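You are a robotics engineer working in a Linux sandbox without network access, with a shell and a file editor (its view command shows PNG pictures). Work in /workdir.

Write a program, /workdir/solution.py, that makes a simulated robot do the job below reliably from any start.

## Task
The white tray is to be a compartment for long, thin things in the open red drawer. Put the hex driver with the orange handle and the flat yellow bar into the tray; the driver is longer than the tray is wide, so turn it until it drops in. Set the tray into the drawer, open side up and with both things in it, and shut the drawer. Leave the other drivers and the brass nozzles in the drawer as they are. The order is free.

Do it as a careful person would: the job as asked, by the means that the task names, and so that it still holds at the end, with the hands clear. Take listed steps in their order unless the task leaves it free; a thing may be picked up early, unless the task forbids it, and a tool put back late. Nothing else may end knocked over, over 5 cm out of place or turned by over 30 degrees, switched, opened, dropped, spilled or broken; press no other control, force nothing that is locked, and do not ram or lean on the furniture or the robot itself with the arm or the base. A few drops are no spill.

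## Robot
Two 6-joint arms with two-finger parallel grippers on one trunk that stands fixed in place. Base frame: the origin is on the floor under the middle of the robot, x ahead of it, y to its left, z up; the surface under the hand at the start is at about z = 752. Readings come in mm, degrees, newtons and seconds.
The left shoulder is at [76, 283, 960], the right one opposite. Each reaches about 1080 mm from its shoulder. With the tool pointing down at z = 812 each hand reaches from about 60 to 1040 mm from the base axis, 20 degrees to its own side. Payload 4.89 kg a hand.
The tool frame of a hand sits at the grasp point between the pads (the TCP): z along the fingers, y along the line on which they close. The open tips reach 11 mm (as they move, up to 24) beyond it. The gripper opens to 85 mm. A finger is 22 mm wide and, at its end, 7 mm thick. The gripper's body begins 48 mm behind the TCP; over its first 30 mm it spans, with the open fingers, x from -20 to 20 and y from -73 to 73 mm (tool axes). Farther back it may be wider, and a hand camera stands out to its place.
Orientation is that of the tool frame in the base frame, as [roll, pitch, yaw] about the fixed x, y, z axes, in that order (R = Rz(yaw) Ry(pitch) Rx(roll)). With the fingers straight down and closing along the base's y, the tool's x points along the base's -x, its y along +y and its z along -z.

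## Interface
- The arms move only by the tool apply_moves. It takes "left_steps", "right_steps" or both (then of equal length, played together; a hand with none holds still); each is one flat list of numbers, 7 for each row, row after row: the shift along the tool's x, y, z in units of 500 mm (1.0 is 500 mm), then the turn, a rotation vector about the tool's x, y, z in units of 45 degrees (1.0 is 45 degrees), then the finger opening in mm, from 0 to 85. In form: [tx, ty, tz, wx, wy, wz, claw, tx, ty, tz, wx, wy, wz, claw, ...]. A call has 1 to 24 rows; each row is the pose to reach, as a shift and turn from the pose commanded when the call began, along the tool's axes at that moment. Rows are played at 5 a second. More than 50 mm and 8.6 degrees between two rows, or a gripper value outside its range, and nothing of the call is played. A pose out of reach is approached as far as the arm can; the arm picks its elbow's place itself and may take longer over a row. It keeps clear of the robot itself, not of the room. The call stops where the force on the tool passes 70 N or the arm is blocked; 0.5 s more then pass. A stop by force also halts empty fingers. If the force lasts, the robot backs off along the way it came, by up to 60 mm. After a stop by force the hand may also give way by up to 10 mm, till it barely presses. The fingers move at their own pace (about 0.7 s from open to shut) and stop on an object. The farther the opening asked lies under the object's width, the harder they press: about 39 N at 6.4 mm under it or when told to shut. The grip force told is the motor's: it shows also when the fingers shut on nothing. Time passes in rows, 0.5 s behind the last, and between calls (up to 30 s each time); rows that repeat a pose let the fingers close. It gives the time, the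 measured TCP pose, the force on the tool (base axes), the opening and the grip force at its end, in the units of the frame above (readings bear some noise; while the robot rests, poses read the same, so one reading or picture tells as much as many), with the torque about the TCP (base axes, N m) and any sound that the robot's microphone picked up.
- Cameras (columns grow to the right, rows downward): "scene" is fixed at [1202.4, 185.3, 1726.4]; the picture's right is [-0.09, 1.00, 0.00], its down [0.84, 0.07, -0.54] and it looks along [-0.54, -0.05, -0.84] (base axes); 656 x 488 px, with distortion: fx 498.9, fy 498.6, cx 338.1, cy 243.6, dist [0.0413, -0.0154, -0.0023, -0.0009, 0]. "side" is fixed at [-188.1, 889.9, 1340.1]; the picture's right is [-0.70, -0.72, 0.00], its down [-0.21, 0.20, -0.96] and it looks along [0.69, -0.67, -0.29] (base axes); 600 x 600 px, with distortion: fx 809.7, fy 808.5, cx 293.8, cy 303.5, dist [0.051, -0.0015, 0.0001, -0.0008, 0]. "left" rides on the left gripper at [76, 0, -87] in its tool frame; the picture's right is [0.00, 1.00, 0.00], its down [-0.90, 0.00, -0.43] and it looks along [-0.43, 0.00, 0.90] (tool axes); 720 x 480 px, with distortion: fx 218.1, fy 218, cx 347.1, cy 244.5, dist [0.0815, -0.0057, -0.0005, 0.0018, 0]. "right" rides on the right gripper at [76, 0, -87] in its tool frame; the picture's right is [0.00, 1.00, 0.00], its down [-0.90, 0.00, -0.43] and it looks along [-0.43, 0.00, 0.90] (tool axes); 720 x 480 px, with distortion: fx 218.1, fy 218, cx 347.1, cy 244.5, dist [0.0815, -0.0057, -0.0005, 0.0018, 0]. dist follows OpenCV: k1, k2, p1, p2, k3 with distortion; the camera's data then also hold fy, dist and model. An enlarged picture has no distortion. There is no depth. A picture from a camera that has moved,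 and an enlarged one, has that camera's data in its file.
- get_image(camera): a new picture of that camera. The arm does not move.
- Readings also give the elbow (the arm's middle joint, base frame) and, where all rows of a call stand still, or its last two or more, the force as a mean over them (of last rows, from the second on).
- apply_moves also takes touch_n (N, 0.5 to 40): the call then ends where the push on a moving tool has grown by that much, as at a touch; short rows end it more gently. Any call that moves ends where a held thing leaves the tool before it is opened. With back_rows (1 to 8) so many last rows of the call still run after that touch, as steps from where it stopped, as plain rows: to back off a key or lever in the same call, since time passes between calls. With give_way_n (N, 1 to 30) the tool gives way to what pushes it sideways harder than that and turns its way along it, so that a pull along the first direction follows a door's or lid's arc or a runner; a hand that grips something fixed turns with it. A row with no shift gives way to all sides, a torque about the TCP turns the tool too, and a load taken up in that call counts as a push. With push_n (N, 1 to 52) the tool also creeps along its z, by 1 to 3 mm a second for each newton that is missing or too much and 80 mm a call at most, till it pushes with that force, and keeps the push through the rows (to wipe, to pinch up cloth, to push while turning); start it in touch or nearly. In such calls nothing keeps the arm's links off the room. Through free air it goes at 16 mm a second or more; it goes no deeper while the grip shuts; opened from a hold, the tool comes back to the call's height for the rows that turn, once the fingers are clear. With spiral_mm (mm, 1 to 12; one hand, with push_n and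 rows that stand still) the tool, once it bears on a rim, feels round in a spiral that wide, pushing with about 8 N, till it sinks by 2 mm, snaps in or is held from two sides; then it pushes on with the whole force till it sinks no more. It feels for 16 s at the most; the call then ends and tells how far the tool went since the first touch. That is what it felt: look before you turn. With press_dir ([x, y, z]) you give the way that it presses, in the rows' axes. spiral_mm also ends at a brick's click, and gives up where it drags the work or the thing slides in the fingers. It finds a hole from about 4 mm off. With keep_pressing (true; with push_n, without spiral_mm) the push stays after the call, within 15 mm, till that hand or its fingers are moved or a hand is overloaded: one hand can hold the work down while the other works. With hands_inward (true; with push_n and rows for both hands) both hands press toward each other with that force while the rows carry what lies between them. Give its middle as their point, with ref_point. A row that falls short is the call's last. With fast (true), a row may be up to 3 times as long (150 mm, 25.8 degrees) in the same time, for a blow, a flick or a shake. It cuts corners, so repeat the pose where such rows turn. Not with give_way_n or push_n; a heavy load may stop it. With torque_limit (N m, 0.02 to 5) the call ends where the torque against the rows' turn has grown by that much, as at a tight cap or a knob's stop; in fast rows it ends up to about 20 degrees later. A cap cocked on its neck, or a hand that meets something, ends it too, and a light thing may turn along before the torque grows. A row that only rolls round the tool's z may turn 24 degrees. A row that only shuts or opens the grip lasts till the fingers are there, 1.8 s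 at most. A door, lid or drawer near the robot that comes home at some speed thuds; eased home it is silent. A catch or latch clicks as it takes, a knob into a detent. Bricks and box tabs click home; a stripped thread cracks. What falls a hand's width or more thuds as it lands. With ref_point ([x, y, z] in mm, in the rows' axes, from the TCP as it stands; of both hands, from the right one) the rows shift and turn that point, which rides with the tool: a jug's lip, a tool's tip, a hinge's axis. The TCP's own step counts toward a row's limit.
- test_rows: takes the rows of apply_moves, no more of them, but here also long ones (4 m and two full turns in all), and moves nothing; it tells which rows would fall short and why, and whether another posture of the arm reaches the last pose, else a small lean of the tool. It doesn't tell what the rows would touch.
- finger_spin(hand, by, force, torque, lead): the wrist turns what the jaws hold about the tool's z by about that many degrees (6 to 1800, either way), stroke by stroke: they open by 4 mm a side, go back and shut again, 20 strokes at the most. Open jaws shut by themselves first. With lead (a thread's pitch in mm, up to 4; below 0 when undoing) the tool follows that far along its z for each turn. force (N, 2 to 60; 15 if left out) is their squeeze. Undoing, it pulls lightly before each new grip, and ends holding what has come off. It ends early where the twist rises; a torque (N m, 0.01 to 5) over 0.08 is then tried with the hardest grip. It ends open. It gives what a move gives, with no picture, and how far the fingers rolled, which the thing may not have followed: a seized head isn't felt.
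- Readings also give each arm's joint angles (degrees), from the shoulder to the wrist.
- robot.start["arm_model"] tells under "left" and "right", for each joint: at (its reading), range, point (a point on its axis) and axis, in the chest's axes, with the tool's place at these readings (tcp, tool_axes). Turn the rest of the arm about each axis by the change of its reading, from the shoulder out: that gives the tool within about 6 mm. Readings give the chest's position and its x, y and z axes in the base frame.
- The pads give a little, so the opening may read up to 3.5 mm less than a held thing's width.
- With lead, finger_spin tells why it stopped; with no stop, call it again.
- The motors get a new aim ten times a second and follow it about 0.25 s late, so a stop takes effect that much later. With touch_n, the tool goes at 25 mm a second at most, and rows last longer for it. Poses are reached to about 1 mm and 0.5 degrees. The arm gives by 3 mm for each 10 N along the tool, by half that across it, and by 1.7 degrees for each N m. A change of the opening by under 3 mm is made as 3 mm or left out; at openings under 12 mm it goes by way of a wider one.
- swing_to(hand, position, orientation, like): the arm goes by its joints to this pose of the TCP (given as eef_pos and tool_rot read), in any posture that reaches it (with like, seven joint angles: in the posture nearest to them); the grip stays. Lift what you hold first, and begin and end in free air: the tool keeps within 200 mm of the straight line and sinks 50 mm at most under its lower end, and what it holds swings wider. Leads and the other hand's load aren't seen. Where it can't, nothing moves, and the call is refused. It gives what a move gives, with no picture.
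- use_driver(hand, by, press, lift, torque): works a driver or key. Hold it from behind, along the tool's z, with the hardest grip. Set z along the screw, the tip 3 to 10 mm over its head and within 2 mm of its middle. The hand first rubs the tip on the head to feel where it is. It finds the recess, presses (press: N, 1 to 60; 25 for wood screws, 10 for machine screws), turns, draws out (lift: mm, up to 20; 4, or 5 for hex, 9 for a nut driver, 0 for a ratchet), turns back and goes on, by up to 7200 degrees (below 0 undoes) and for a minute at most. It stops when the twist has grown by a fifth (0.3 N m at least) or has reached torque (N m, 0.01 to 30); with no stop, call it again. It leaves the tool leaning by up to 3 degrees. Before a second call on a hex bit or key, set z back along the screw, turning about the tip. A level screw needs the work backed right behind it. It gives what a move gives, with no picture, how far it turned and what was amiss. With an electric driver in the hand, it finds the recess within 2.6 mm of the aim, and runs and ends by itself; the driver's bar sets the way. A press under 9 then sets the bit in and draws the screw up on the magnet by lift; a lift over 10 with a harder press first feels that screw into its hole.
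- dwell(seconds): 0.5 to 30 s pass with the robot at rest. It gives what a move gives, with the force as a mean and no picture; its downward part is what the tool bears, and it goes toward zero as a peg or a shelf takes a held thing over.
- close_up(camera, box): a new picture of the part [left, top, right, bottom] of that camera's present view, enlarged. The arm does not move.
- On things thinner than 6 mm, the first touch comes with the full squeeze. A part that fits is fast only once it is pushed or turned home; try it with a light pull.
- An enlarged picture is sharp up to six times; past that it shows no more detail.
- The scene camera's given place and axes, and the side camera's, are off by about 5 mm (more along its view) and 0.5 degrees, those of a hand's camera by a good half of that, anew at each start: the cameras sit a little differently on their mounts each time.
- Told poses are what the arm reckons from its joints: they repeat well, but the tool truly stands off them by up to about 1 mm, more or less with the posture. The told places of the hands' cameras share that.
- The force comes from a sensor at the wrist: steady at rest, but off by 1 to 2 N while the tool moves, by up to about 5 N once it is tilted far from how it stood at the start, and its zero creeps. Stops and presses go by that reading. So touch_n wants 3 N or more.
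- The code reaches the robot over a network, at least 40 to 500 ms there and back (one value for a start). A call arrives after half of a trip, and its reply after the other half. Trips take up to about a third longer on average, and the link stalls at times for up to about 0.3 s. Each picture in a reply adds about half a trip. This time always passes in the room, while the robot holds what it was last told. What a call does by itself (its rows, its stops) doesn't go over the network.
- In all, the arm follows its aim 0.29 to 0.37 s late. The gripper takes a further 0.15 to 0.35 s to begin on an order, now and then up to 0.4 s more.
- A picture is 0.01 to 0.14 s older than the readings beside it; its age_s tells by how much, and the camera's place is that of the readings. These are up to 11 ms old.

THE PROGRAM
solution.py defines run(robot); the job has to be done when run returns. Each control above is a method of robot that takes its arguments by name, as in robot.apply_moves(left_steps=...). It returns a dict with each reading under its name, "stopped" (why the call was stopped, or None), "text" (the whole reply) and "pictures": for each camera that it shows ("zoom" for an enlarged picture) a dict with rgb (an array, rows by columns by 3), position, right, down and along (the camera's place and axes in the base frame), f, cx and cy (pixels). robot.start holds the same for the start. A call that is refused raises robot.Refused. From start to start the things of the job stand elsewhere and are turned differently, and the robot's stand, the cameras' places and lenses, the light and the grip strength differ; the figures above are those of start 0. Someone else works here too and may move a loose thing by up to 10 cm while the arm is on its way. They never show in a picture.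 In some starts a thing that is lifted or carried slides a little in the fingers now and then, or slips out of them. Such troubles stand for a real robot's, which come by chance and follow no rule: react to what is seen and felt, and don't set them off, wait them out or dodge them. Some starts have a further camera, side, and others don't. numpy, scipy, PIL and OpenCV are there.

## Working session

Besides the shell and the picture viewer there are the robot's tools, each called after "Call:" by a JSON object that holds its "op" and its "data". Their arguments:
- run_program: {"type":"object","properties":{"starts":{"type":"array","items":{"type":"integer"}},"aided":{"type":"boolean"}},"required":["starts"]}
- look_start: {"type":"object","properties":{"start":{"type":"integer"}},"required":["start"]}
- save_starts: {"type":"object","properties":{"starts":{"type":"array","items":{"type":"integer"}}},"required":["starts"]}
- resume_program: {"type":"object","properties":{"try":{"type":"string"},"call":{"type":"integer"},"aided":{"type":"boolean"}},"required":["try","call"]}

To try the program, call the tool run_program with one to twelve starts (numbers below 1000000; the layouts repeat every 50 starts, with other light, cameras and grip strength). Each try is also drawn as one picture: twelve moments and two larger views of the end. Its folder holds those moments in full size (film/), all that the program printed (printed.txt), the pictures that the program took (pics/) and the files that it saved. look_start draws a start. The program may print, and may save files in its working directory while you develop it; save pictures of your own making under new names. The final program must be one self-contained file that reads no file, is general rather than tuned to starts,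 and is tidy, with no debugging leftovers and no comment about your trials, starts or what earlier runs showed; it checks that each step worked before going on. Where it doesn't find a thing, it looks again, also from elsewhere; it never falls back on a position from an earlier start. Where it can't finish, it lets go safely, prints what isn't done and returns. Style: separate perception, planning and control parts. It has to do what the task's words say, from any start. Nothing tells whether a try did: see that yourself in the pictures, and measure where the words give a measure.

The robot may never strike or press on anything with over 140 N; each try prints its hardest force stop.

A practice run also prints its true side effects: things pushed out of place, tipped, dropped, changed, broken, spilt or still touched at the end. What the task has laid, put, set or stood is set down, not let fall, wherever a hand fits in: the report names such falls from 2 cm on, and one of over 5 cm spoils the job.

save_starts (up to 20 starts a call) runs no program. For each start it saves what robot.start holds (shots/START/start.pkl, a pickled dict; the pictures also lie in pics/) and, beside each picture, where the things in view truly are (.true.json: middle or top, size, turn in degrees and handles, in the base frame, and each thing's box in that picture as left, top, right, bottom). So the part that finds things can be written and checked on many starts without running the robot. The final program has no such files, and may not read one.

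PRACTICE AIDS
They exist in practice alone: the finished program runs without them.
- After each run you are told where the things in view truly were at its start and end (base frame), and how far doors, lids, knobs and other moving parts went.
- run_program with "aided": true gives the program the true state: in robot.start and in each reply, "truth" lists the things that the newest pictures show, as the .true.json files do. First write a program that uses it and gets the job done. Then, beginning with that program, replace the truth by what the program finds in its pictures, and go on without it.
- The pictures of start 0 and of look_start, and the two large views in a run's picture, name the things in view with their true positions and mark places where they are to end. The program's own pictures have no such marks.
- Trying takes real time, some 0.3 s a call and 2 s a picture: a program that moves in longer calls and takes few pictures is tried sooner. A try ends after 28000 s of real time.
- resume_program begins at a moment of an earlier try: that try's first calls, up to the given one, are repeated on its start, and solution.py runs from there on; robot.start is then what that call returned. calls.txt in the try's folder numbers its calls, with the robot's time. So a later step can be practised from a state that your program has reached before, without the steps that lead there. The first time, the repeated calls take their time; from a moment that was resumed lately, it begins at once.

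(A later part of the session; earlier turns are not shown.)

```bash
cd /workdir; cat src/20_plan.py
```

```text
# ======================================================================================
# Planning: reach and clearance
# ======================================================================================

FAR = 40.0           # clearances are told up to this
CARRY_HEIGHT = 36.0  # under a carried thing: it clears the tray's rim and the clutter
DRAG_HEIGHT = 3.0    # for a thing taken off its balance, which is drawn along the top
APPROACH = 60.0      # the last stretch to a grasp, along the fingers
TIP_GAP = 1.5        # between the finger tips and what the thing lies on


class Arm:
    """Closed-form kinematics of an arm with its elbow up, from the robot's own model."""
    ROLL_LIMIT = 169.0

    def __init__(self, start, hand):
        model = start["arm_model"][hand]
        point = np.array(model["point"]) + start["chest position"]
        self.side = 1.0 if hand == "left" else -1.0
        self.base = np.array([*point[0, :2], point[1, 2]])
        across = np.array(model["axis"][1])
        self.offsets = (point - self.base) @ across
        flat = point - np.outer(self.offsets, across)
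        self.upper, self.fore = np.linalg.norm(flat[3] - flat[1]), np.linalg.norm(flat[4] - flat[3])
        self.wrist = abs((point[6] - point[5]) @ model["axis"][5])
        axis = np.array(model["tool_axes"][2])
        tcp = np.array(model["tcp"]) + start["chest position"]
        self.tool = (tcp - point[5]) @ axis

    def solve(self, poses):
        """For tool poses: how much is to spare before a joint's end or the stretched arm
        (in degrees; below 0 is out of reach), the wrist's roll, and points along the arm."""
        x, z = poses[:, :3, 0], poses[:, :3, 2]
        hub = poses[:, :3, 3] - self.tool * z
        d = hub - self.base
        out = np.sqrt(np.maximum(d[:, 0] ** 2 + d[:, 1] ** 2 - self.offsets[6] ** 2, 1.0))
        heading = np.arctan2(d[:, 1], d[:, 0]) - np.arctan2(self.offsets[6], out)
        u = np.stack([np.cos(heading), np.sin(heading), 0 * heading], 1)
        v = np.stack([-u[:, 1], u[:, 0], u[:, 2]], 1)
        link = np.cross(z, v)
        link /= np.maximum(np.linalg.norm(link, axis=1, keepdims=True), 1e-6)
        ahead, up = out - self.wrist * np.sum(link * u, 1), d[:, 2] - self.wrist * link[:, 2]
        bend = (ahead ** 2 + up ** 2 - self.upper ** 2 - self.fore ** 2) / (2 * self.upper * self.fore)
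        elbow = np.arccos(np.clip(bend, -1, 1))
        shoulder = np.arctan2(ahead, up) - np.arctan2(self.fore * np.sin(elbow), self.upper + self.fore * np.cos(elbow))
        pitch = np.degrees(shoulder + elbow + np.arctan2(link[:, 2], np.sum(link * u, 1)))
        roll = np.degrees(np.arctan2(np.sum(x * np.cross(z, link), 1), -np.sum(x * link, 1)))
        sideways = np.degrees(np.arcsin(np.abs(np.sum(z * v, 1)).clip(0, 1)))
        spare = np.min([np.degrees(elbow) - 13, 155 - np.degrees(elbow), 100 - np.degrees(shoulder),
                        np.degrees(shoulder) + 60, 60 - sideways, pitch + 55, 260 - pitch,
                        (self.ROLL_LIMIT - np.abs(roll)) * 2, (ahead - 120) / 4], 0)
        joint = self.base + self.upper * (np.sin(shoulder)[:, None] * u + np.cos(shoulder)[:, None] * [0, 0, 1])
        inner = hub - self.wrist * link
        outer = inner + (self.offsets[4] - self.offsets[6]) * v
        joint_out = joint + self.offsets[3] * v
        points = [hub, hub - 25 * z, (hub + inner) / 2, inner, inner - 25 * link, (inner + outer) / 2, outer,
                  *(outer + (joint_out - outer) * share for share in (0.2, 0.4, 0.6, 0.8)),
                  joint_out, joint + self.offsets[1] * v]
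        return spare, roll, np.stack(points, 1)

    RADII = np.array([48, 48, 48, 50, 50, 50, 52, 50, 50, 52, 56, 68, 68], float)


def hand_spheres(opening):
    """Spheres that cover the hand at each opening: centres in the tool's frame, and radii."""
    half, tip = opening / 2, tip_reach(opening)
    knuckle, elbow = (half + 18, tip - 44), (56 + opening * 0.17, -62 - opening * 0.28)
    side = [(x, half + 3.5, tip - 3.5, 3.5) for x in (-7.5, 0, 7.5)]
    side += [(x, half + 7, tip - up, 7.0) for x in (-5, 5) for up in (12, 21, 30)]
    side += [(x, half + 7, tip - 42, 8.0) for x in (-7, 7)]
    for share, x in itertools.product((0.0, 0.33, 0.66, 1.0), (-10, 10)):
        y, z = (a + (b - a) * share for a, b in zip(knuckle, elbow))
        side.append((x * (0.6 + 0.4 * share), y, z, 10.0 + share))
    side.append((0, 24, -78, 23.0))
    body = [(0, 0, -64, 23.0), (-42, 0, -100, 28.0), (81, 0, -97, 25.0), (55, 0, -112, 14.0)]
    body += [(0, 0, z, 42.0) for z in (-118, -145, -172, -200)]
    spheres = side + [(x, -y, z, r) for x, y, z, r in side] + body
    centres = np.stack([np.stack(np.broadcast_arrays(x, y, z, opening)[:3], -1) for x, y, z, _ in spheres], -2)
    return centres, np.array([sphere[3] for sphere in spheres])


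def thing_points(kind):
    """Points along the outer edges of a thing, in its frame."""
    points = []
    for box in kind.parts:
        xs, ys = (np.linspace(low, high, int((high - low) / 16) + 2) for low, high in (box[0:2], box[2:4]))
        points += [(x, y, z) for x in xs for y in ys for z in box[4:6]
                   if x in box[0:2] or y in box[2:4]]
    return np.unique(np.array(points), axis=0)


class Room:
    """The obstacles, each a box with a margin for how well its place is known."""

    def __init__(self, world, without=()):
        self.boxes = [(np.eye(4), box, 10.0) for box in TRUNK]
        if world.bench is not None:
            self.boxes += [(world.bench, BENCH_SLAB, 0.0)]
            self.boxes += [(world.bench, box, 0.0) for box in BENCH_BODY]
            self.boxes += [(world.bench, box, 6.0) for box in PRINTER]
            self.boxes += [(world.drawer, box, 0.0) for box in (DRAWER_FRONT, *DRAWER_BOX)]
        self.boxes += [(pose, box, 3.0) for pose, box in world.clutter + world.contents]
        self.boxes += [(pose, box, 1.0) for kind, pose in world.things.items() if kind not in without
                       for box in kind.parts]

    def clearance(self, points, radii=0.0, floor=-np.inf):
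        """The least gap for each set of spheres; what ends at or under `floor` is left out."""
        points = np.asarray(points, np.float32)
        radii = np.asarray(radii, np.float32)
        least = np.full(len(points), FAR)
        if not len(points):
            return least
        low, high = points.min(1) - radii.max() - FAR, points.max(1) + radii.max() + FAR
        for pose, box, margin in self.boxes:
            ends = transform(pose, corners(box))
            if ends[:, 2].max() <= floor + 0.5:
                continue
            near = np.flatnonzero(np.all((low < ends.max(0)) & (high > ends.min(0)), 1))
            if len(near):
                middle, half = ends.mean(0).astype(np.float32), np.float32(np.diff(box)[::2] / 2)
                beyond = np.abs((points[near] - middle) @ np.float32(pose[:3, :3])) - half
                gap = np.linalg.norm(np.maximum(beyond, 0), axis=-1) + np.minimum(beyond.max(-1), 0)
                least[near] = np.minimum(least[near], (gap - radii).min(1) - margin)
        return least

    def check(self, arm, poses, opening, floor=-np.inf, carried=None):
        """Clearance and joint reserve for tool poses; out of reach, the clearance is -FAR.
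        The tips may come down to `floor`.  `carried` holds points in the tool's frame."""
        spare, _, links = arm.solve(poses)
        clear = np.full(len(poses), -FAR)
        ok = np.flatnonzero(spare > 0)
        centres, radii = hand_spheres(np.broadcast_to(opening, len(poses))[ok].astype(float))
        centres = transform(poses[ok], centres)
        above = (centres[..., 2] - radii).min(1) - np.broadcast_to(floor, len(poses))[ok]
        gaps = [self.clearance(centres, radii, np.max(floor)), self.clearance(links[ok], Arm.RADII),
                np.where(above > 0, FAR, above)]
        if carried is not None:
            gaps.append(self.clearance(transform(poses[ok], carried), floor=np.max(floor)))
        clear[ok] = np.min(gaps, 0)
        return clear, spare


def strain(clear, spare):
    """The cost of being close to obstacles and to the ends of the arm's range."""
    return 1.5 * np.maximum(12 - clear, 0) + 0.6 * np.maximum(15 - spare, 0)


# ======================================================================================
# Planning: paths
# ======================================================================================

def line(a, b, winding=0):
    """Closely spaced poses on the straight way; the turn about the vertical comes apart
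    from the rest, so that what is held level at both ends stays level."""
    spin = wrap(yaw_of(b) - yaw_of(a)) + 360 * winding
    rest = Rotation.from_matrix((turn("z", -spin) @ b)[:3, :3] @ a[:3, :3].T).as_rotvec()
    count = int(max(distance(a, b) / 8, (abs(spin) + np.degrees(np.linalg.norm(rest))) / 2.5)) + 2
    share = np.linspace(0, 1, count)[:, None]
    poses = turn("z", spin * share[:, 0])
    poses[:, :3, :3] = poses[:, :3, :3] @ Rotation.from_rotvec(rest * share).as_matrix() @ a[:3, :3]
    poses[:, :3, 3] = a[:3, 3] + (b - a)[:3, 3] * share
    return poses


def straight_way(room, arm, a, b, opening, wanted, floor=-np.inf, carried=None):
    """The straight way, turning whichever way the wrist allows, if it keeps the wanted
    clearance or at least what its ends have.  Else None."""
    short = wrap(yaw_of(b) - yaw_of(a))
    for winding in (0, -np.sign(short)):
        poses = line(a, b, winding)
        spare, roll, _ = arm.solve(poses)
        if spare.min() > min(0, spare[0] - 1) and np.abs(np.diff(roll)).max() < 90:
            clear = room.check(arm, poses[spare > 0], opening, floor, carried)[0]
            if len(clear) and clear.min() >= min(wanted, clear[0] - 1, clear[-1] - 1):
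                return poses
    return None


def plan_path(room, arm, start, goal, opening, carried=None):
    """Poses from start to goal, by as few and short detours as will do; None if none does."""
    nodes = [start, goal]
    for end in (start, goal):
        back = np.append((arm.base - end[:3, 3])[:2], 0)
        back /= np.linalg.norm(back)
        attitudes = [end] if carried is not None else [end, levelled(end, end[2, 3]) @ TOOL_DOWN]
        for pose, up, away in itertools.product(attitudes, (0, 50, 160), (0, 70, 180)):
            nodes.append(frame(*(back * away + [0, 0, up])) @ pose)
    nodes += [frame(*goal[:2, 3], start[2, 3]) @ frame(*-goal[:3, 3]) @ goal,
              frame(*start[:2, 3], goal[2, 3]) @ frame(*-start[:3, 3]) @ start]
    nodes = np.array(nodes)
    usable = room.check(arm, nodes, opening, carried=carried)[0] > 10
    usable[:2] = True
    nodes = nodes[usable]
    length = distance(nodes[:, None], nodes[None]) + 1.5 * angle_between(nodes[:, None], nodes[None]) + 40
    queue, done = [(length[0, 1], 0.0, 0, 0)], {}
    while queue and 1 not in done:
        _, cost, node, parent = heapq.heappop(queue)
        if node in done:
            continue
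        way = nodes[:1] if node == 0 else straight_way(room, arm, nodes[parent], nodes[node], opening, 10.0,
                                                       carried=carried)
        if way is not None:
            done[node] = way if node == 0 else np.concatenate([done[parent], way[1:]])
            for other in set(range(len(nodes))) - set(done):
                total = cost + length[node, other]
                heapq.heappush(queue, (total + length[other, 1], total, other, node))
    return done.get(1)


def plan_look(room, arm, camera_in_tool, target, reach, now, opening, avoid=()):
    """A tool pose that brings the target into the free part of the hand camera's picture,
    from about `reach` away and as steeply as may be, and not as in the poses to avoid."""
    yaw, lean, away = grid(np.arange(-150, 151, 15), np.arange(-10, 41, 10), (reach, 0.8 * reach))
    poses = frame(yaw=yaw) @ TOOL_DOWN @ turn("y", -lean)
    cameras = poses @ camera_in_tool
    sight = cameras[:, :3, :3] @ [0.0, -np.sin(np.radians(19)), np.cos(np.radians(19))]
    poses[:, :3, 3] = target - away[:, None] * sight - cameras[:, :3, 3]
    clear, spare = room.check(arm, poses, opening)
    cost = np.degrees(np.arccos(-sight[:, 2])) + 0.1 * np.abs(yaw) + 0.04 * angle_between(poses, now)
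    cost += 50 * (1 - away / reach) + strain(clear - 20, spare)
    for other in avoid:
        cost += np.maximum(90 - angle_between(poses, other), 0)
    cost[clear < 15] = np.inf
    return poses[np.argmin(cost)] if np.isfinite(cost.min()) else None


# ======================================================================================
# Planning: grasps and places
# ======================================================================================

@dataclass
class Grasp:
    hand: str
    kind: Kind
    tool: np.ndarray   # the tool in the thing's frame, as the fingers come down
    held: np.ndarray   # the same once they have shut, which squares the thing up
    floor: float       # what lies under the tips, over the thing's foot
    opening: float
    balanced: bool     # the thing hangs level from this grasp
    cost: float

    def pick_pose(self, world):
        return world.things[self.kind] @ self.tool

    def hover_pose(self, world):
        return self.pick_pose(world) @ frame(z=-APPROACH)

    def lift_height(self):
        return CARRY_HEIGHT if self.balanced else DRAG_HEIGHT


def release_opening(kind):
    return max(kind.thickness + 8, 14.0)


def riders(world, kind):
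    """The thing and what moves with it."""
    return (kind, *world.load()) if kind is TRAY else (kind,)


def grasp_table(kind, plain):
    """Ways to take a thing, in its frame.  The fingers may lean along it, stand askew to
    it and cant a little sideways; `plain` keeps to the nearly upright, square ones."""
    leans = (0, -12, 12) if plain else (0, -12, 12, -24, 24, -35, 35, -45, 45, -55, 55)
    skews, cants = ((0,), (0,)) if plain else ((0, -12, 12, -24, 24), (0, -10, 10))
    site, flip, lean, skew, cant, slack = grid(range(len(kind.sites)), (0, 180), leans, skews, cants, (9.0, 4.5))
    x, y, floor, direction = np.array(kind.sites, float)[site.astype(int)].T
    slope, height = np.radians(np.abs(lean)), kind.extent[5] - floor
    footprint = 2 * FINGER_HALF_WIDTH / np.cos(slope) + height * np.tan(slope)
    opening = kind.thickness / np.cos(np.radians(skew)) + footprint * np.tan(np.radians(np.abs(skew))) + 2 * slack
    opening = np.maximum(opening + height * np.tan(np.radians(np.abs(cant))), 13.0)
    attitude = TOOL_DOWN @ turn("y", lean) @ turn("x", cant)
    low_corner = FINGER_HALF_WIDTH * np.abs(attitude[:, 2, 0]) + (opening / 2 + FINGER_TIP) * np.abs(attitude[:, 2, 1])
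    tips = frame(9 * attitude[:, 0, 2], 0, floor + TIP_GAP + low_corner)
    tool, held = (frame(x, y, 0, direction + flip + angle) @ tips @ attitude @ frame(z=-tip_reach(kind.thickness))
                  for angle in (skew, 0))
    offset = np.abs(np.where(direction == 0, x - kind.balance, 30 + np.abs(y)))
    balanced = (offset < 16) & (cant == 0)
    if kind is TRAY:
        balanced &= np.abs(lean) < 25
    cost = (0.5 * np.abs(lean) + 1.2 * np.abs(skew) + 2.5 * np.abs(cant) + 0.5 * offset + 1.5 * (9 - slack))
    keep = balanced if plain else slice(None)
    return tool[keep], held[keep], floor[keep], opening[keep], balanced[keep], cost[keep]


def find_grasps(world, arms, kind, plain=False):
    """The grasps that an arm can reach and come down to, cheapest first."""
    pose = world.things[kind]
    tool, held, floor, opening, balanced, cost = grasp_table(kind, plain)
    room, others = Room(world), Room(world, without=riders(world, kind))
    beside = Room(world, without=(kind,))
    squared = pose @ tool @ inverse(held)
    points = thing_points(kind)
    squeeze = min(0.0, others.clearance(transform(pose, points)[None], floor=pose[2, 3])[0] - 2)
    grasps = []
    for hand, arm in arms.items():
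        lifted = frame(z=np.where(balanced, CARRY_HEIGHT, DRAG_HEIGHT)) @ pose @ tool
        stages = [(beside, pose @ tool), (beside, lifted), (room, pose @ tool @ frame(z=-APPROACH)),
                  (beside, pose @ tool @ frame(z=-APPROACH / 3))]
        ok = np.flatnonzero(np.min([arm.solve(poses)[0] for _, poses in stages], 0) > 0)
        clear, spare = np.full(len(ok), FAR), np.full(len(ok), np.inf)
        for obstacles, poses in stages:
            stage = obstacles.check(arm, poses[ok], opening[ok], pose[2, 3] + floor[0])
            clear, spare = np.minimum(clear, stage[0]), np.minimum(spare, stage[1])
            ok, clear, spare = (values[clear > 0] for values in (ok, clear, spare))
        free = others.clearance(transform(squared[ok], points), floor=pose[2, 3]) > squeeze
        rises = others.clearance(transform(frame(z=CARRY_HEIGHT) @ squared[ok], points)) > 0
        grasps += [Grasp(hand, kind, tool[i], held[i], floor[i], opening[i], bool(balanced[i] and up), cost[i] + extra)
                   for i, extra, up in zip(ok[free], strain(clear, spare)[free], rises[free])]
    return sorted(grasps, key=lambda grasp: grasp.cost)


def rate_places(world, arm, kind, held, places):
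    """The cost of setting the held thing down at each pose and drawing the hand back."""
    room = Room(world, without=riders(world, kind))
    floor = places[:, 2, 3].min() + (TRAY_FLOOR if kind is TRAY else 0.0)
    tools = places @ held
    cost = np.zeros(len(places))
    for poses in (tools, frame(z=CARRY_HEIGHT) @ tools, tools @ frame(z=-APPROACH)):
        ok = np.flatnonzero(np.isfinite(cost))
        clear, spare = room.check(arm, poses[ok], release_opening(kind), floor)
        cost[ok] = np.where(clear > 0, np.maximum(cost[ok], strain(clear, spare)), np.inf)
    return cost


def lanes_in_tray(world, kind):
    """Poses along the tray's length, and their costs: beside the other tool's lane, and
    leaving a strip along each long wall for the finger that will lift the tray."""
    lane = 17.0 if kind is DRIVER else 25.0
    y, x, yaw = grid([side * (lane + more) for side in (-1, 1) for more in (0, 3, -4, 6, -10, 11)],
                     (0,) if kind is DRIVER else (0, -14, 14), (0, 180))
    places = levelled(world.things[TRAY], world.things[TRAY][2, 3]) @ frame(x, y, TRAY_FLOOR, yaw)
    others = Room(world, without=(kind, TRAY))
    free = others.clearance(transform(places, thing_points(kind)), floor=places[0, 2, 3]) > 3
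    return places[free], (2.0 * np.abs(np.abs(y) - lane) + 0.3 * np.abs(x))[free]


def spots_in_drawer(world):
    """Tray poses on the drawer's floor with the most room around them, and their costs."""
    inside = (inverse(world.drawer) @ world.bench)[0, 3]
    x, y, yaw = grid(np.arange(DRAWER_INSIDE[0] + 62, inside - 62, 5), np.arange(-185, 186, 8), np.arange(-90, 90, 6))
    places = world.drawer @ frame(x, y, DRAWER_FLOOR, yaw)
    room = np.full(len(places), FAR)
    obstacles = [transform(pose, [(a, b, 0) for a in np.linspace(*box[0:2], 9) for b in box[2:4]])
                 for pose, box in world.contents]
    obstacles += [transform(pose, thing_points(kind)) for kind, pose in world.things.items()
                  if kind in world.loose_tools() and not world.on_bench(kind)]
    for points in obstacles:
        beyond = np.abs(transform(inverse(places), points)[..., :2]) - TRAY.extent[1:4:2]
        room = np.minimum(room, (np.linalg.norm(np.maximum(beyond, 0), axis=-1)).min(1))
    ends = transform(frame(x, y, 0, yaw), corners(TRAY.extent))
    room = np.min([room, ends[..., 0].min(1) - DRAWER_INSIDE[0], inside - ends[..., 0].max(1),
                   DRAWER_INSIDE[3] - np.abs(ends[..., 1]).max(1)], 0)
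    best = [i for i in np.argsort(-room)[:40] if room[i] > 4]
    return (np.concatenate([places[best], places[best] @ turn("z", 180)]), np.tile(2 * (FAR - room[best]), 2))


def best_place(world, arm, kind, held, goals, now):
    """The cheapest of the goals (poses and costs) for a thing that is held at `now`."""
    places, cost = goals
    if not len(places):
        return None, np.inf
    turning = np.abs(arm.solve(places @ held)[1] - arm.solve(now[None])[1])
    cost = cost + rate_places(world, arm, kind, held, places) + 0.04 * turning
    return (places[np.argmin(cost)], cost.min()) if np.isfinite(cost.min()) else (None, np.inf)


def distinct(grasps, count):
    """The cheapest grasps of each hand, skipping those that hold a thing the same way."""
    chosen = {hand: {} for hand in HANDS}
    for grasp in grasps:
        if len(chosen[grasp.hand]) < count:
            key = (*np.round(grasp.held[:3, :3], 1).ravel(), *np.round(grasp.held[:2, 3] / 40))
            chosen[grasp.hand].setdefault(key, grasp)
    return sorted((grasp for of_hand in chosen.values() for grasp in of_hand.values()), key=lambda grasp: grasp.cost)


def plan_transfer(world, arms, grasps, goals):
    """The cheapest balanced grasp from which one of the goals can be reached, or None."""
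    best, least = None, np.inf
    for grasp in distinct([grasp for grasp in grasps if grasp.balanced], 14):
        if grasp.cost >= least:
            break
        cost = best_place(world, arms[grasp.hand], grasp.kind, grasp.held, goals, grasp.pick_pose(world))[1]
        if grasp.cost + cost < least:
            best, least = grasp, grasp.cost + cost
    return best


def free_spots(world, kind):
    """Poses on the bench with room around them, and their costs, the nearest first."""
    now = world.things[kind]
    x, y, spin = grid(np.arange(40, 380, 20), np.arange(-380, 481, 25), (0, -25, 25, -50, 50, -90, 90))
    places = world.bench @ frame(x, y, BENCH_TOP)
    places[:, :3, :3] = turn("z", yaw_of(now) + spin)[:, :3, :3]
    points = transform(places, thing_points(kind)[::2])
    room = Room(world, without=riders(world, kind)).clearance(points, floor=BENCH_TOP)
    room = np.minimum(room, transform(inverse(world.bench), points)[..., 0].min(1) + 10)
    cost = 0.15 * distance(places, now) + 0.2 * np.abs(spin) + 1.5 * np.maximum(32 - room, 0)
    order = [i for i in np.argsort(cost) if room[i] > 15]
    return places[order], cost[order]


def moved(world, kind, place):
    """The world after the thing, with all that rides on it, has been set at the place."""
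    shift = place @ inverse(world.things[kind])
    return world.with_things({rider: shift @ world.things[rider] for rider in riders(world, kind)})


def plan_carry(world, arm, grasp, held, now, place):
    """The way of the tool from `now`, with the thing in hand, to above its place."""
    room = Room(world, without=riders(world, grasp.kind))
    carried = transform(inverse(held), thing_points(grasp.kind))
    above = frame(z=grasp.lift_height()) @ place @ held
    if grasp.balanced:
        return plan_path(room, arm, now, above, grasp.kind.thickness, carried)
    return straight_way(room, arm, now, above, grasp.kind.thickness, 2.0, place[2, 3], carried)


def plan_relay(world, arms, grasps, serves, quick):
    """A grasp and a free spot on the bench to bring the thing to, where `serves` holds.
    `quick` weeds out spots at little cost.  None if there is no such pair."""
    kind = grasps[0].kind
    places, costs = free_spots(world, kind)
    keep = quick(places)
    places, costs = places[keep], costs[keep]
    grasps = distinct(grasps, 12)
    reach = [arms[grasp.hand].solve(frame(z=grasp.lift_height()) @ places @ grasp.held)[0] > 0 for grasp in grasps]
    pairs = sorted((costs[i] + grasp.cost + (0 if grasp.balanced else 15), i, g)
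                   for g, grasp in enumerate(grasps) for i in np.flatnonzero(reach[g])[:150])
    verdicts = {}
    for _, i, g in pairs[:600]:
        grasp, arm = grasps[g], arms[grasps[g].hand]
        if not verdicts.get(i, True) or np.isinf(rate_places(world, arm, kind, grasp.held, places[i:i + 1])[0]):
            continue
        lifted = frame(z=grasp.lift_height()) @ grasp.pick_pose(world)
        if plan_carry(world, arm, grasp, grasp.held, lifted, places[i]) is None:
            continue
        verdicts[i] = serves(moved(world, kind, places[i]))
        if verdicts[i]:
            return grasp, places[i]
    return None


# ======================================================================================
# Planning: what to move next
# ======================================================================================

@dataclass
class Move:
    """Take a thing by this grasp and bring it into the tray or the drawer, or to a spot."""
    grasp: Grasp
    goal: str
    spot: np.ndarray = None

    def goals(self, world):
        if self.goal == "tray":
            return lanes_in_tray(world, self.grasp.kind)
        if self.goal == "drawer":
            return spots_in_drawer(world)
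        return self.spot[None], np.zeros(1)


def reached_upright(arm, places, reserve=8.0):
    """Whether the arm gets its fingers straight down over the middle of each pose."""
    poses = frame(z=30 + CARRY_HEIGHT) @ places @ TOOL_DOWN
    return np.maximum(arm.solve(poses)[0], arm.solve(poses @ turn("z", 90))[0]) > reserve


def plain_grasps(kind, hands):
    tool, held, floor, opening, balanced, cost = grasp_table(kind, plain=True)
    return [Grasp(hand, kind, tool[i], held[i], floor[i], opening[i], True, cost[i])
            for hand in hands for i in np.argsort(cost)]


def tray_serves(world, arms, drawer_spots, tool_grasps):
    """Whether the tray can be filled where it stands, and be lifted into the drawer then."""
    for kind, grasps in tool_grasps.items():
        lanes = lanes_in_tray(world, kind)
        if plan_transfer(world, arms, grasps, lanes) is None:
            hands = {grasp.hand for grasp in grasps} or HANDS
            if plan_transfer(world, arms, plain_grasps(kind, hands), lanes) is None:
                return False
    return plan_transfer(world, arms, find_grasps(world, arms, TRAY, plain=True), drawer_spots) is not None


def plan_tray_relay(world, arms, drawer_spots, tool_grasps):
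    grasps = find_grasps(world, arms, TRAY)
    if not grasps:
        return None
    needed = [{grasp.hand for grasp in of_tool} or HANDS for of_tool in tool_grasps.values()] + [HANDS]
    for reserve in (8.0, -12.9):
        def quick(places):
            reached = {hand: reached_upright(arms[hand], places, reserve) for hand in HANDS}
            return np.all([np.any([reached[hand] for hand in hands], 0) for hands in needed], 0)
        relay = plan_relay(world, arms, grasps, lambda after: tray_serves(after, arms, drawer_spots, tool_grasps), quick)
        if relay:
            return Move(relay[0], "bench", relay[1])
    return None


def plan_tool_relay(world, arms, grasps):
    kind = grasps[0].kind
    lanes = lanes_in_tray(world, kind)
    hands = [hand for hand in HANDS if plan_transfer(world, arms, plain_grasps(kind, [hand]), lanes)]

    def serves(after):
        return plan_transfer(after, arms, find_grasps(after, arms, kind, plain=True), lanes) is not None

    def quick(places):
        return np.any([reached_upright(arms[hand], places) for hand in hands or HANDS], 0)

    relay = plan_relay(world, arms, grasps, serves, quick)
    return relay and Move(relay[0], "bench", relay[1])


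def plan_move(world, arms):
    """The next thing to move: first the tray within reach, then the tools into it, by way
    of a handier spot if need be, and then the tray into the drawer.  None if nothing can be."""
    tool_grasps = {kind: find_grasps(world, arms, kind) for kind in world.loose_tools()}
    if world.on_bench(TRAY):
        drawer_spots = spots_in_drawer(world)
        if not tray_serves(world, arms, drawer_spots, tool_grasps):
            move = plan_tray_relay(world, arms, drawer_spots, tool_grasps)
            if move:
                return move
        if not tool_grasps:
            grasp = plan_transfer(world, arms, find_grasps(world, arms, TRAY), drawer_spots)
            return grasp and Move(grasp, "drawer")
    for kind, grasps in tool_grasps.items():
        grasp = plan_transfer(world, arms, grasps, lanes_in_tray(world, kind))
        if grasp:
            return Move(grasp, "tray")
    for grasps in tool_grasps.values():
        move = grasps and plan_tool_relay(world, arms, grasps)
        if move:
            return move
    return None
```

```bash
cd /workdir; cat src/30_control.py dev/xhead.py dev/e4.py dev/util.py; cat runs/006_start0/printed.txt; ls runs/006_start0/pics
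```

```text
# ======================================================================================
# Control
# ======================================================================================

class Body:
    """The robot's moves and senses, with its latest readings."""
    MOST_ROWS = 24

    def __init__(self, robot):
        self.robot = robot
        self.reading = robot.start
        self.opening = {hand: WIDE_OPEN for hand in HANDS}   # as last asked for

    def pose(self, hand):
        pose = frame(*self.reading[f"{hand}_eef_pos"])
        pose[:3, :3] = Rotation.from_euler("xyz", self.reading[f"{hand}_tool_rot"], degrees=True).as_matrix()
        return pose

    def gap(self, hand):
        return self.reading[f"{hand}_finger_gap"]

    def force(self, hand):
        return np.array(self.reading[f"{hand}_contact_force"])

    def play(self, hand, poses, **options):
        """One call, with a row for each pose.  Returns why it stopped, or None."""
        steps = inverse(self.pose(hand)) @ np.asarray(poses)
        turns = Rotation.from_matrix(steps[:, :3, :3]).as_rotvec(degrees=True)
        rows = np.column_stack([steps[:, :3, 3] / 500, turns / 45, np.full(len(steps), self.opening[hand])])
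        self.reading = self.robot.apply_moves(**{f"{hand}_steps": rows.ravel().tolist()}, **options)
        return self.reading["stopped"]

    def follow(self, hand, path, stride=45.0, **options):
        """Go along a path, by `stride` a row at most, easing in and out."""
        effort = np.maximum(distance(path[1:], path[:-1]) / stride,
                            angle_between(path[1:], path[:-1]) / min(6.5, stride / 4))
        done = np.concatenate([[0], np.cumsum(effort)])
        for leg in np.array_split(np.arange(1, len(path)), int(done[-1] / (self.MOST_ROWS - 3)) + 1):
            first, last = done[leg[0] - 1], done[leg[-1]]
            weights = np.ones(min(int(np.ceil(last - first)) + 1, self.MOST_ROWS))
            weights[[0, -1]] = 0.5
            marks = np.interp(first + (last - first) * np.cumsum(weights) / weights.sum(), done, range(len(path)))
            stopped = self.play(hand, [self.between(path, mark) for mark in marks], **options)
            if stopped:
                return stopped
        return None

    @staticmethod
    def between(path, mark):
        index = min(int(mark), len(path) - 2)
        step, part = inverse(path[index]) @ path[index + 1], frame()
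        part[:3, 3] = step[:3, 3] * (mark - index)
        part[:3, :3] = Rotation.from_rotvec(Rotation.from_matrix(step[:3, :3]).as_rotvec() * (mark - index)).as_matrix()
        return path[index] @ part

    def go(self, hand, goal, stride=30.0, **options):
        return self.follow(hand, line(self.pose(hand), goal), stride, **options)

    def set_fingers(self, hand, opening):
        """Open or shut the fingers where the hand is; gives the gap they come to."""
        self.opening[hand] = float(np.clip(opening, 0, WIDE_OPEN))
        self.play(hand, [self.pose(hand)] * 2)
        return self.gap(hand)


import json
def show(b,hand,tag=''):
    r=b.reading
    print(tag,'t',r['time_s'],'pos',r[hand+'_eef_pos'],'F',r[hand+'_contact_force'],'T',r[hand+'_ft_torque'],'gap',r[hand+'_finger_gap'],r[hand+'_gripper_force'],'stop',r['stopped'],[l for l in r['text'].split('\n') if not l.startswith(('left','right','chest','time'))])
def tr(robot,names=('hex driver','test bar','sorting tray'),cam='scene'):
    r=robot.get_image(camera=cam)
    t=r['truth']; t=t['things'] if isinstance(t,dict) else t
    for x in t:
        if x['name'] in names: print('    ',x['name'],x['centre'],x['yaw'],x['tilt'],x['foot_top_z'])
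def world0(off,things):
    w=World(); F=frame
    w.bench=F(676+off[0],17+off[1]); w.drawer=F(378+off[0],17+off[1]); w.things={k:F(v[0],v[1],900,v[2]) for k,v in things.items()}
    O=F(*off,0)
    w.clutter=[(O@F(x,y,900,a),(-l,l,-b,b,0,30)) for x,y,a,l,b in ((1036,310,0,18,18),(1106,370,25,18,18),(1176,280,50,18,18),(1140,120,30,27,12),(1040,525,0,42,72))]
    w.contents=[(O@F(548,y,752),(-9,9,-9,9,0,22)) for y in (-193,-157,-103,-64,-10)]+[(O@F(456,137,752,-78),(-77,77,-11,11,0,22)),(O@F(647,132,752,-77),(-77,77,-11,11,0,22))]
    return w
def run(robot):
    b=Body(robot); arms={h:Arm(robot.start,h) for h in HANDS}
    w=world0((0,0),{DRIVER:(1020,121,95),BAR:(748,88,90),TRAY:(859,187,-91)})
    b.go('right',frame(380,-600,1150)@TOOL_DOWN,45)
    for i in range(3):
        m=plan_move(w,arms); g=m.grasp; h=g.hand; arm=arms[h]
        print('MOVE',g.kind.name,h,m.goal)
        b.opening[h]=g.opening
        b.follow(h,plan_path(Room(w),arm,b.pose(h),g.hover_pose(w),g.opening)); show(b,h,'hover')
        robot.close_up(camera=h,box=[150,70,550,337])
        b.go(h,g.pick_pose(w),touch_n=6); show(b,h,'down'); print(g.pick_pose(w)[:3,3])
        b.set_fingers(h,0); show(b,h,'shut')
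        robot.close_up(camera=h,box=[150,70,550,337]); tr(robot)
        b.go(h,frame(z=CARRY_HEIGHT)@b.pose(h),15); show(b,h,'up')
        b.reading=robot.dwell(seconds=1); show(b,h,'dwell')
        robot.close_up(camera=h,box=[150,70,550,337]); tr(robot)
        place,_=best_place(w,arm,g.kind,g.held,m.goals(w),b.pose(h))
        b.follow(h,plan_carry(w,arm,g,g.held,b.pose(h),place),30); show(b,h,'above')
        robot.close_up(camera=h,box=[150,70,550,337]); tr(robot)
        b.go(h,frame(z=-4)@place@g.held,touch_n=4); show(b,h,'set'); print((place@g.held)[:3,3])
        b.set_fingers(h,release_opening(g.kind)); show(b,h,'open')
        b.go(h,b.pose(h)@frame(z=-APPROACH)); 
        robot.close_up(camera=h,box=[150,70,550,337]); tr(robot,cam=h)
        w=moved(w,g.kind,place)
    h='left'
    b.go(h,frame(520,135,1080)@TOOL_DOWN); robot.close_up(camera=h,box=[170,40,530,280])
    b.opening[h]=0
    A=TOOL_DOWN@turn('y',-22)@frame(z=-24)
    b.go(h,frame(340,60,1000)@A); b.go(h,frame(340,60,840)@A); show(b,h,'front')
    b.go(h,frame(390,60,840)@A,touch_n=3); show(b,h,'touch')
    for x in (450,550,650): b.go(h,frame(x,60,840)@A,10); show(b,h,'push')
    b.go(h,frame(690,60,840)@A,touch_n=12); show(b,h,'home'); print(transform(b.pose(h),[(-11,0,24)]))
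    b.go(h,frame(600,60,860)@A); robot.close_up(camera=h,box=[170,40,530,280])
    b.go(h,frame(500,60,1050)@A); robot.close_up(camera=h,box=[170,40,530,280])
import numpy as np, json, pickle, glob, cv2
from PIL import Image, ImageDraw
def load(png):
    c=json.load(open(png[:-4]+'.json')); c={k:(np.array(v) if isinstance(v,list) else v) for k,v in c.items()}
    c['rgb']=np.array(Image.open(png).convert('RGB')); return c
def truth(s):
    th={}
    for f in sorted(glob.glob(f'/workdir/shots/{s}/pics/*.true.json')):
        for t in json.load(open(f))['things']:
            th[(t['name'],tuple(t.get('centre',t.get('top'))))]=t
    return list(th.values())
def offset(s):
    t=[t for t in truth(s) if t['name'].startswith('inside')][0]
    return np.array(t['top'])-[594,17,752]
def shot(s,cam,shift=True):
    c=dict(pickle.load(open(f'/workdir/shots/{s}/start.pkl','rb'))['pictures'][cam])
    if shift: c['position']=c['position']-offset(s)
    return c
def K(c): return np.array([[c['f'],0,c['cx']],[0,c.get('fy',c['f']),c['cy']],[0,0,1.]])
def Rm(c):
    R=np.array([c['right'],c['down'],c['along']]); u,_,v=np.linalg.svd(R); return u@v
def proj(c,P):
    P=np.asarray(P,float).reshape(-1,3); q=(P-c['position'])@Rm(c).T
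    x=q[:,0]/q[:,2]; y=q[:,1]/q[:,2]; k1,k2,p1,p2,k3=c.get('dist',np.zeros(5)); r2=x*x+y*y
    g=1+k1*r2+k2*r2*r2+k3*r2**3
    xd=x*g+2*p1*x*y+p2*(r2+2*x*x); yd=y*g+p1*(r2+2*y*y)+2*p2*x*y
    uv=np.c_[xd*c['f']+c['cx'],yd*c.get('fy',c['f'])+c['cy']]
    uv[(q[:,2]<1)|(r2>5)]=np.nan
    return uv
def ray(c,uv):
    n=cv2.undistortPoints(np.array(uv,float).reshape(-1,1,2),K(c),np.array(c.get('dist',np.zeros(5)),float)).reshape(-1,2)
    d=np.c_[n,np.ones(len(n))]@Rm(c); return d/np.linalg.norm(d,axis=1)[:,None]
def back(c,uv,z,ax=2):
    d=ray(c,uv); return c['position']+d*((z-c['position'][ax])/d[:,ax])[:,None]
def tri(*obs):
    A=np.zeros((3,3));b=np.zeros(3)
    for c,uv in obs:
        d=ray(c,uv)[0]; M=np.eye(3)-np.outer(d,d); A+=M;b+=M@c['position']
    p=np.linalg.solve(A,b); return p.round(0),[np.round(proj(c,p)[0]-uv,1) for c,uv in obs]
def ortho(c,xr,yr,z,s):
    xs=np.arange(xr[0],xr[1],s);ys=np.arange(yr[0],yr[1],s)
    X,Y=np.meshgrid(xs,ys,indexing='ij'); uv=proj(c,np.c_[X.ravel(),Y.ravel(),np.full(X.size,z)]).astype(np.float32)
    uv=np.nan_to_num(uv,nan=-10)
    return cv2.remap(c['rgb'],uv[:,0].reshape(X.shape),uv[:,1].reshape(X.shape),cv2.INTER_CUBIC)
def drawboxes(c,boxes,scale=1,T=np.eye(4)):
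    im=cv2.resize(c['rgb'],None,fx=scale,fy=scale,interpolation=cv2.INTER_CUBIC)
    cols=[(255,0,255),(0,255,0),(0,120,255),(255,0,0),(0,255,255),(255,255,0),(0,0,0)]
    for k,b in enumerate(boxes):
        x,y,z=b[0:2],b[2:4],b[4:6]
        for ax in range(3):
            for i in (0,1):
                for j in (0,1):
                    t=np.linspace(0,1,20); r=[x,y,z]; o=[a for a in range(3) if a!=ax]
                    P=np.zeros((20,3)); P[:,ax]=r[ax][0]+t*(r[ax][1]-r[ax][0]); P[:,o[0]]=r[o[0]][i]; P[:,o[1]]=r[o[1]][j]
                    uv=proj(c,P@T[:3,:3].T+T[:3,3]); uv=uv[~np.isnan(uv[:,0])]
                    if len(uv)>1: cv2.polylines(im,[np.int32(((uv+.5)*scale-.5)*8)],False,cols[k%7],1,cv2.LINE_AA,3)
    return im
def tile(ims,cols,out):
    h=max(i.shape[0] for i in ims);w=max(i.shape[1] for i in ims);rows=(len(ims)+cols-1)//cols
    W=np.zeros((h*rows,w*cols,3),np.uint8)
    for k,i in enumerate(ims): W[h*(k//cols):h*(k//cols)+i.shape[0],w*(k%cols):w*(k%cols)+i.shape[1]]=i
    Image.fromarray(W).save(out)
def crop(c,box,scale):
    l,t,r,b=box; im=cv2.resize(c['rgb'][t:b,l:r],None,fx=scale,fy=scale,interpolation=cv2.INTER_CUBIC)
    st=20 if scale>=2.5 else 50
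    for u in range((l//st+1)*st,r,st):
        x=int((u-l+.5)*scale); cv2.line(im,(x,0),(x,8),(255,0,255)); cv2.putText(im,str(u),(x-10,20),0,.35,(255,0,255))
    for v in range((t//st+1)*st,b,st):
        y=int((v-t+.5)*scale); cv2.line(im,(0,y),(8,y),(255,0,255)); cv2.putText(im,str(v),(10,y+4),0,.35,(255,0,255))
    return im
MOVE driver left tray
hover t 9.6 pos [996.4, 143.5, 969.0] F [1.5, -2.7, 1.3] T [0.37, 0.24, 0.01] gap 61.1 0.1 stop None []
down t 13.3 pos [1016.8, 106.5, 926.7] F [1.1, -2.8, 1.5] T [0.4, 0.22, 0.06] gap 61.1 0.0 stop None []
[1016.89488499  106.46669793  926.36150383]
shut t 15.5 pos [1016.4, 106.8, 926.7] F [1.0, -3.3, 3.4] T [0.41, 0.2, 0.07] gap 19.1 38.5 stop None []
     hex driver [1012.0, 114.0, 910.0] 119.0 0 [900.0, 920.0]
     test bar [748.0, 88.0, 905.0] 90.0 0 [900.0, 910.0]
     sorting tray [859.0, 187.0, 911.0] -91.0 0 [900.0, 922.0]
     hex driver [647.0, 132.0, 762.0] -77.0 0 [752.0, 772.0]
up t 18.1 pos [1016.7, 107.0, 962.2] F [1.3, -3.1, 0.6] T [0.39, 0.21, 0.04] gap 19.1 38.7 stop None []
dwell t 19.9 pos [1016.7, 107.1, 962.0] F [1.4, -3.2, 0.6] T [0.4, 0.22, 0.03] gap 19.1 39.5 stop None []
     hex driver [1012.0, 114.0, 945.0] 119.0 0 [935.0, 955.0]
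     test bar [748.0, 88.0, 905.0] 90.0 0 [900.0, 910.0]
     sorting tray [859.0, 187.0, 911.0] -91.0 0 [900.0, 922.0]
     hex driver [647.0, 132.0, 762.0] -77.0 0 [752.0, 772.0]
above t 23.3 pos [875.1, 173.6, 965.3] F [1.2, -2.4, 1.1] T [0.42, 0.12, -0.1] gap 19.1 39.1 stop None []
     hex driver [875.0, 181.0, 948.0] 89.0 0 [938.0, 959.0]
     test bar [748.0, 88.0, 905.0] 90.0 0 [900.0, 910.0]
     sorting tray [859.0, 187.0, 911.0] -91.0 0 [900.0, 922.0]
     hex driver [647.0, 132.0, 762.0] -77.0 0 [752.0, 772.0]
set t 26.1 pos [875.7, 172.9, 947.8] F [1.4, -2.4, 0.8] T [0.4, 0.15, -0.11] gap 19.1 39.0 stop stopped in row 2 (left hand): the force on the tool changed by as much as was asked; the commanded pose now lies on the row's line, as far along as the tool got ["stopped in row 2 (left hand): the force on the tool changed by as much as was asked; the commanded pose now lies on the row's line, as far along as the tool got"]
[875.76563183 173.42470001 929.36150383]
open t 27.8 pos [875.6, 172.9, 948.0] F [1.3, -2.4, 1.3] T [0.39, 0.14, -0.1] gap 27.3 0.0 stop None []
     hex driver [875.0, 182.0, 918.0] 89.0 10 [895.0, 942.0]
     test bar [748.0, 88.0, 905.0] 90.0 0 [900.0, 910.0]
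     sorting tray [859.0, 187.0, 911.0] -91.0 0 [900.0, 922.0]
     hex driver [647.0, 132.0, 762.0] -77.0 0 [752.0, 772.0]
MOVE bar left tray
hover t 34.0 pos [747.5, 88.2, 984.6] F [0.7, 0.2, -0.4] T [-0.01, 0.12, 0.01] gap 34.0 0.0 stop None []
down t 37.8 pos [748.8, 88.4, 926.0] F [0.0, 0.4, -0.3] T [-0.05, 0.0, 0.02] gap 34.0 0.0 stop None []
[748.          88.         925.74514905]
shut t 39.5 pos [749.0, 87.4, 926.5] F [0.2, 0.0, 0.0] T [0.01, 0.03, 0.01] gap 16.0 38.8 stop None []
     hex driver [875.0, 182.0, 918.0] 89.0 10 [895.0, 942.0]
     test bar [748.0, 88.0, 905.0] 90.0 0 [900.0, 910.0]
     sorting tray [859.0, 187.0, 911.0] -91.0 0 [900.0, 922.0]
     hex driver [647.0, 132.0, 762.0] -77.0 0 [752.0, 772.0]
     hex driver [456.0, 137.0, 762.0] -78.0 0 [752.0, 772.0]
up t 42.1 pos [748.3, 88.2, 962.2] F [0.4, -0.3, -0.4] T [0.06, 0.05, -0.01] gap 16.0 38.8 stop None []
dwell t 44.0 pos [748.4, 88.2, 962.1] F [0.5, -0.5, -0.4] T [0.09, 0.06, 0.0] gap 16.0 39.0 stop None []
     hex driver [875.0, 182.0, 918.0] 89.0 10 [895.0, 942.0]
     test bar [748.0, 89.0, 941.0] 90.0 0 [936.0, 946.0]
     sorting tray [859.0, 187.0, 911.0] -91.0 0 [900.0, 922.0]
     hex driver [647.0, 132.0, 762.0] -77.0 0 [752.0, 772.0]
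     hex driver [456.0, 137.0, 762.0] -78.0 0 [752.0, 772.0]
above t 47.0 pos [833.9, 187.4, 964.5] F [-0.4, -0.1, -0.1] T [0.02, -0.07, 0.0] gap 16.0 39.1 stop None []
     hex driver [875.0, 182.0, 918.0] 89.0 10 [895.0, 942.0]
     test bar [833.0, 187.0, 943.0] 89.0 1 [938.0, 949.0]
     sorting tray [859.0, 187.0, 911.0] -91.0 0 [900.0, 922.0]
     hex driver [647.0, 132.0, 762.0] -77.0 0 [752.0, 772.0]
set t 50.4 pos [833.5, 187.1, 929.3] F [0.3, -0.4, 1.4] T [0.06, 0.08, 0.02] gap 16.0 38.8 stop stopped in row 3 (left hand): the force on the tool changed by as much as was asked; the commanded pose now lies on the row's line, as far along as the tool got ["stopped in row 3 (left hand): the force on the tool changed by as much as was asked; the commanded pose now lies on the row's line, as far along as the tool got"]
[834.00380762 187.43631016 928.74514905]
open t 52.1 pos [833.6, 187.0, 929.4] F [0.5, -0.5, 0.4] T [0.09, 0.08, 0.02] gap 23.9 0.0 stop None []
     hex driver [875.0, 182.0, 918.0] 89.0 10 [895.0, 942.0]
     test bar [833.0, 187.0, 908.0] 89.0 0 [903.0, 913.0]
     sorting tray [859.0, 187.0, 911.0] -91.0 0 [900.0, 922.0]
     hex driver [647.0, 132.0, 762.0] -77.0 0 [752.0, 772.0]
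MOVE tray left drawer
hover t 63.8 pos [800.4, 187.8, 988.7] F [0.6, -0.5, -0.2] T [0.09, 0.09, 0.0] gap 20.8 0.0 stop None []
down t 67.5 pos [800.6, 188.3, 929.3] F [0.2, 0.0, -0.1] T [0.0, 0.02, 0.02] gap 20.8 0.1 stop None []
[800.50890983 188.02096578 928.6594759 ]
shut t 69.2 pos [800.6, 188.2, 929.3] F [-0.1, -0.3, 0.1] T [-0.01, 0.01, -0.01] gap 2.7 34.3 stop None []
     hex driver [875.0, 182.0, 918.0] 89.0 10 [895.0, 942.0]
     test bar [833.0, 188.0, 908.0] 89.0 0 [903.0, 913.0]
     sorting tray [859.0, 187.0, 911.0] -91.0 0 [900.0, 922.0]
     hex driver [647.0, 132.0, 762.0] -77.0 0 [752.0, 772.0]
     hex driver [456.0, 137.0, 762.0] -78.0 0 [752.0, 772.0]
up t 71.8 pos [800.0, 188.3, 965.2] F [0.0, 0.2, -1.8] T [-0.01, 0.08, 0.0] gap 2.7 33.7 stop None []
dwell t 73.6 pos [800.1, 188.3, 964.9] F [-0.4, 0.4, -1.8] T [-0.03, 0.03, 0.0] gap 2.7 33.7 stop None []
     hex driver [875.0, 182.0, 953.0] 89.0 10 [930.0, 977.0]
     test bar [833.0, 188.0, 943.0] 89.0 0 [938.0, 948.0]
     sorting tray [858.0, 187.0, 946.0] -91.0 0 [935.0, 958.0]
     hex driver [647.0, 132.0, 762.0] -77.0 0 [752.0, 772.0]
     hex driver [456.0, 137.0, 762.0] -78.0 0 [752.0, 772.0]
above t 79.3 pos [497.8, 115.9, 816.6] F [0.0, -0.1, -1.2] T [0.01, 0.07, 0.01] gap 2.7 33.2 stop None []
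     hex driver [572.0, 127.0, 802.0] 102.0 8 [781.0, 822.0]
     test bar [529.0, 124.0, 792.0] 102.0 2 [785.0, 799.0]
     sorting tray [554.0, 129.0, 795.0] -78.0 2 [780.0, 810.0]
     hex driver [456.0, 137.0, 762.0] -78.0 0 [752.0, 772.0]
     hex driver [647.0, 132.0, 762.0] -77.0 0 [752.0, 772.0]
set t 82.6 pos [498.2, 115.7, 787.1] F [0.1, -0.1, -1.4] T [0.0, 0.09, 0.0] gap 2.7 33.8 stop stopped in row 3 (left hand): the force on the tool changed by as much as was asked; the commanded pose now lies on the row's line, as far along as the tool got ["stopped in row 3 (left hand): the force on the tool changed by as much as was asked; the commanded pose now lies on the row's line, as far along as the tool got"]
[497.77836536 115.83716609 780.6594759 ]
open t 84.3 pos [497.9, 116.0, 787.3] F [0.0, 0.0, -0.1] T [0.0, 0.01, 0.0] gap 14.1 0.1 stop None []
     hex driver [572.0, 127.0, 770.0] 102.0 10 [747.0, 794.0]
     test bar [529.0, 123.0, 760.0] 102.0 0 [755.0, 765.0]
     sorting tray [554.0, 128.0, 763.0] -78.0 0 [752.0, 774.0]
     hex driver [456.0, 137.0, 762.0] -78.0 0 [752.0, 772.0]
     hex driver [647.0, 132.0, 762.0] -77.0 0 [752.0, 772.0]
front t 95.9 pos [331.2, 60.1, 862.1] F [0.1, -0.8, 0.6] T [0.09, 0.06, 0.05] gap 0.0 31.5 stop None []
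touch t 98.2 pos [360.1, 60.8, 861.7] F [0.4, -1.3, 0.1] T [0.15, 0.07, 0.05] gap 0.0 31.6 stop stopped in row 2 (left hand): the force on the tool changed by as much as was asked; the commanded pose now lies on the row's line, as far along as the tool got ["stopped in row 2 (left hand): the force on the tool changed by as much as was asked; the commanded pose now lies on the row's line, as far along as the tool got"]
push t 101.2 pos [440.4, 60.2, 862.6] F [-3.2, -1.3, 0.0] T [0.05, 0.05, 0.02] gap 0.0 29.0 stop None []
push t 104.5 pos [541.4, 60.6, 862.8] F [-1.6, -1.8, -0.8] T [0.11, 0.16, 0.03] gap 0.0 31.2 stop None []
push t 107.5 pos [640.8, 59.6, 862.3] F [-2.1, -0.3, 0.0] T [0.13, 0.05, 0.06] gap 0.0 28.9 stop None []
home t 109.6 pos [659.5, 59.9, 862.3] F [-2.2, -0.6, 0.9] T [0.07, 0.09, 0.04] gap 0.0 28.6 stop stopped in row 3 (left hand): the force on the tool changed by as much as was asked; the commanded pose now lies on the row's line, as far along as the tool got ['heard: thud', "stopped in row 3 (left hand): the force on the tool changed by as much as was asked; the commanded pose now lies on the row's line, as far along as the tool got"]
[[678.72116798  59.8664527  844.20177975]]
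000_left.json
000_left.png
000_right.json
000_right.png
000_scene.json
000_scene.png
000_side.json
000_side.png
004_zoom.json
004_zoom.png
008_zoom.json
008_zoom.png
009_scene.json
009_scene.png
012_zoom.json
012_zoom.png
013_scene.json
013_scene.png
015_zoom.json
015_zoom.png
016_scene.json
016_scene.png
021_zoom.json
021_zoom.png
022_left.json
022_left.png
024_zoom.json
024_zoom.png
029_zoom.json
029_zoom.png
030_scene.json
030_scene.png
033_zoom.json
033_zoom.png
034_scene.json
034_scene.png
036_zoom.json
036_zoom.png
037_scene.json
037_scene.png
042_zoom.json
042_zoom.png
043_left.json
043_left.png
047_zoom.json
047_zoom.png
051_zoom.json
051_zoom.png
052_scene.json
052_scene.png
055_zoom.json
055_zoom.png
056_scene.json
056_scene.png
058_zoom.json
058_zoom.png
060_scene.json
060_scene.png
065_zoom.json
065_zoom.png
066_left.json
066_left.png
068_zoom.json
068_zoom.png
080_zoom.json
080_zoom.png
083_zoom.json
083_zoom.png
```

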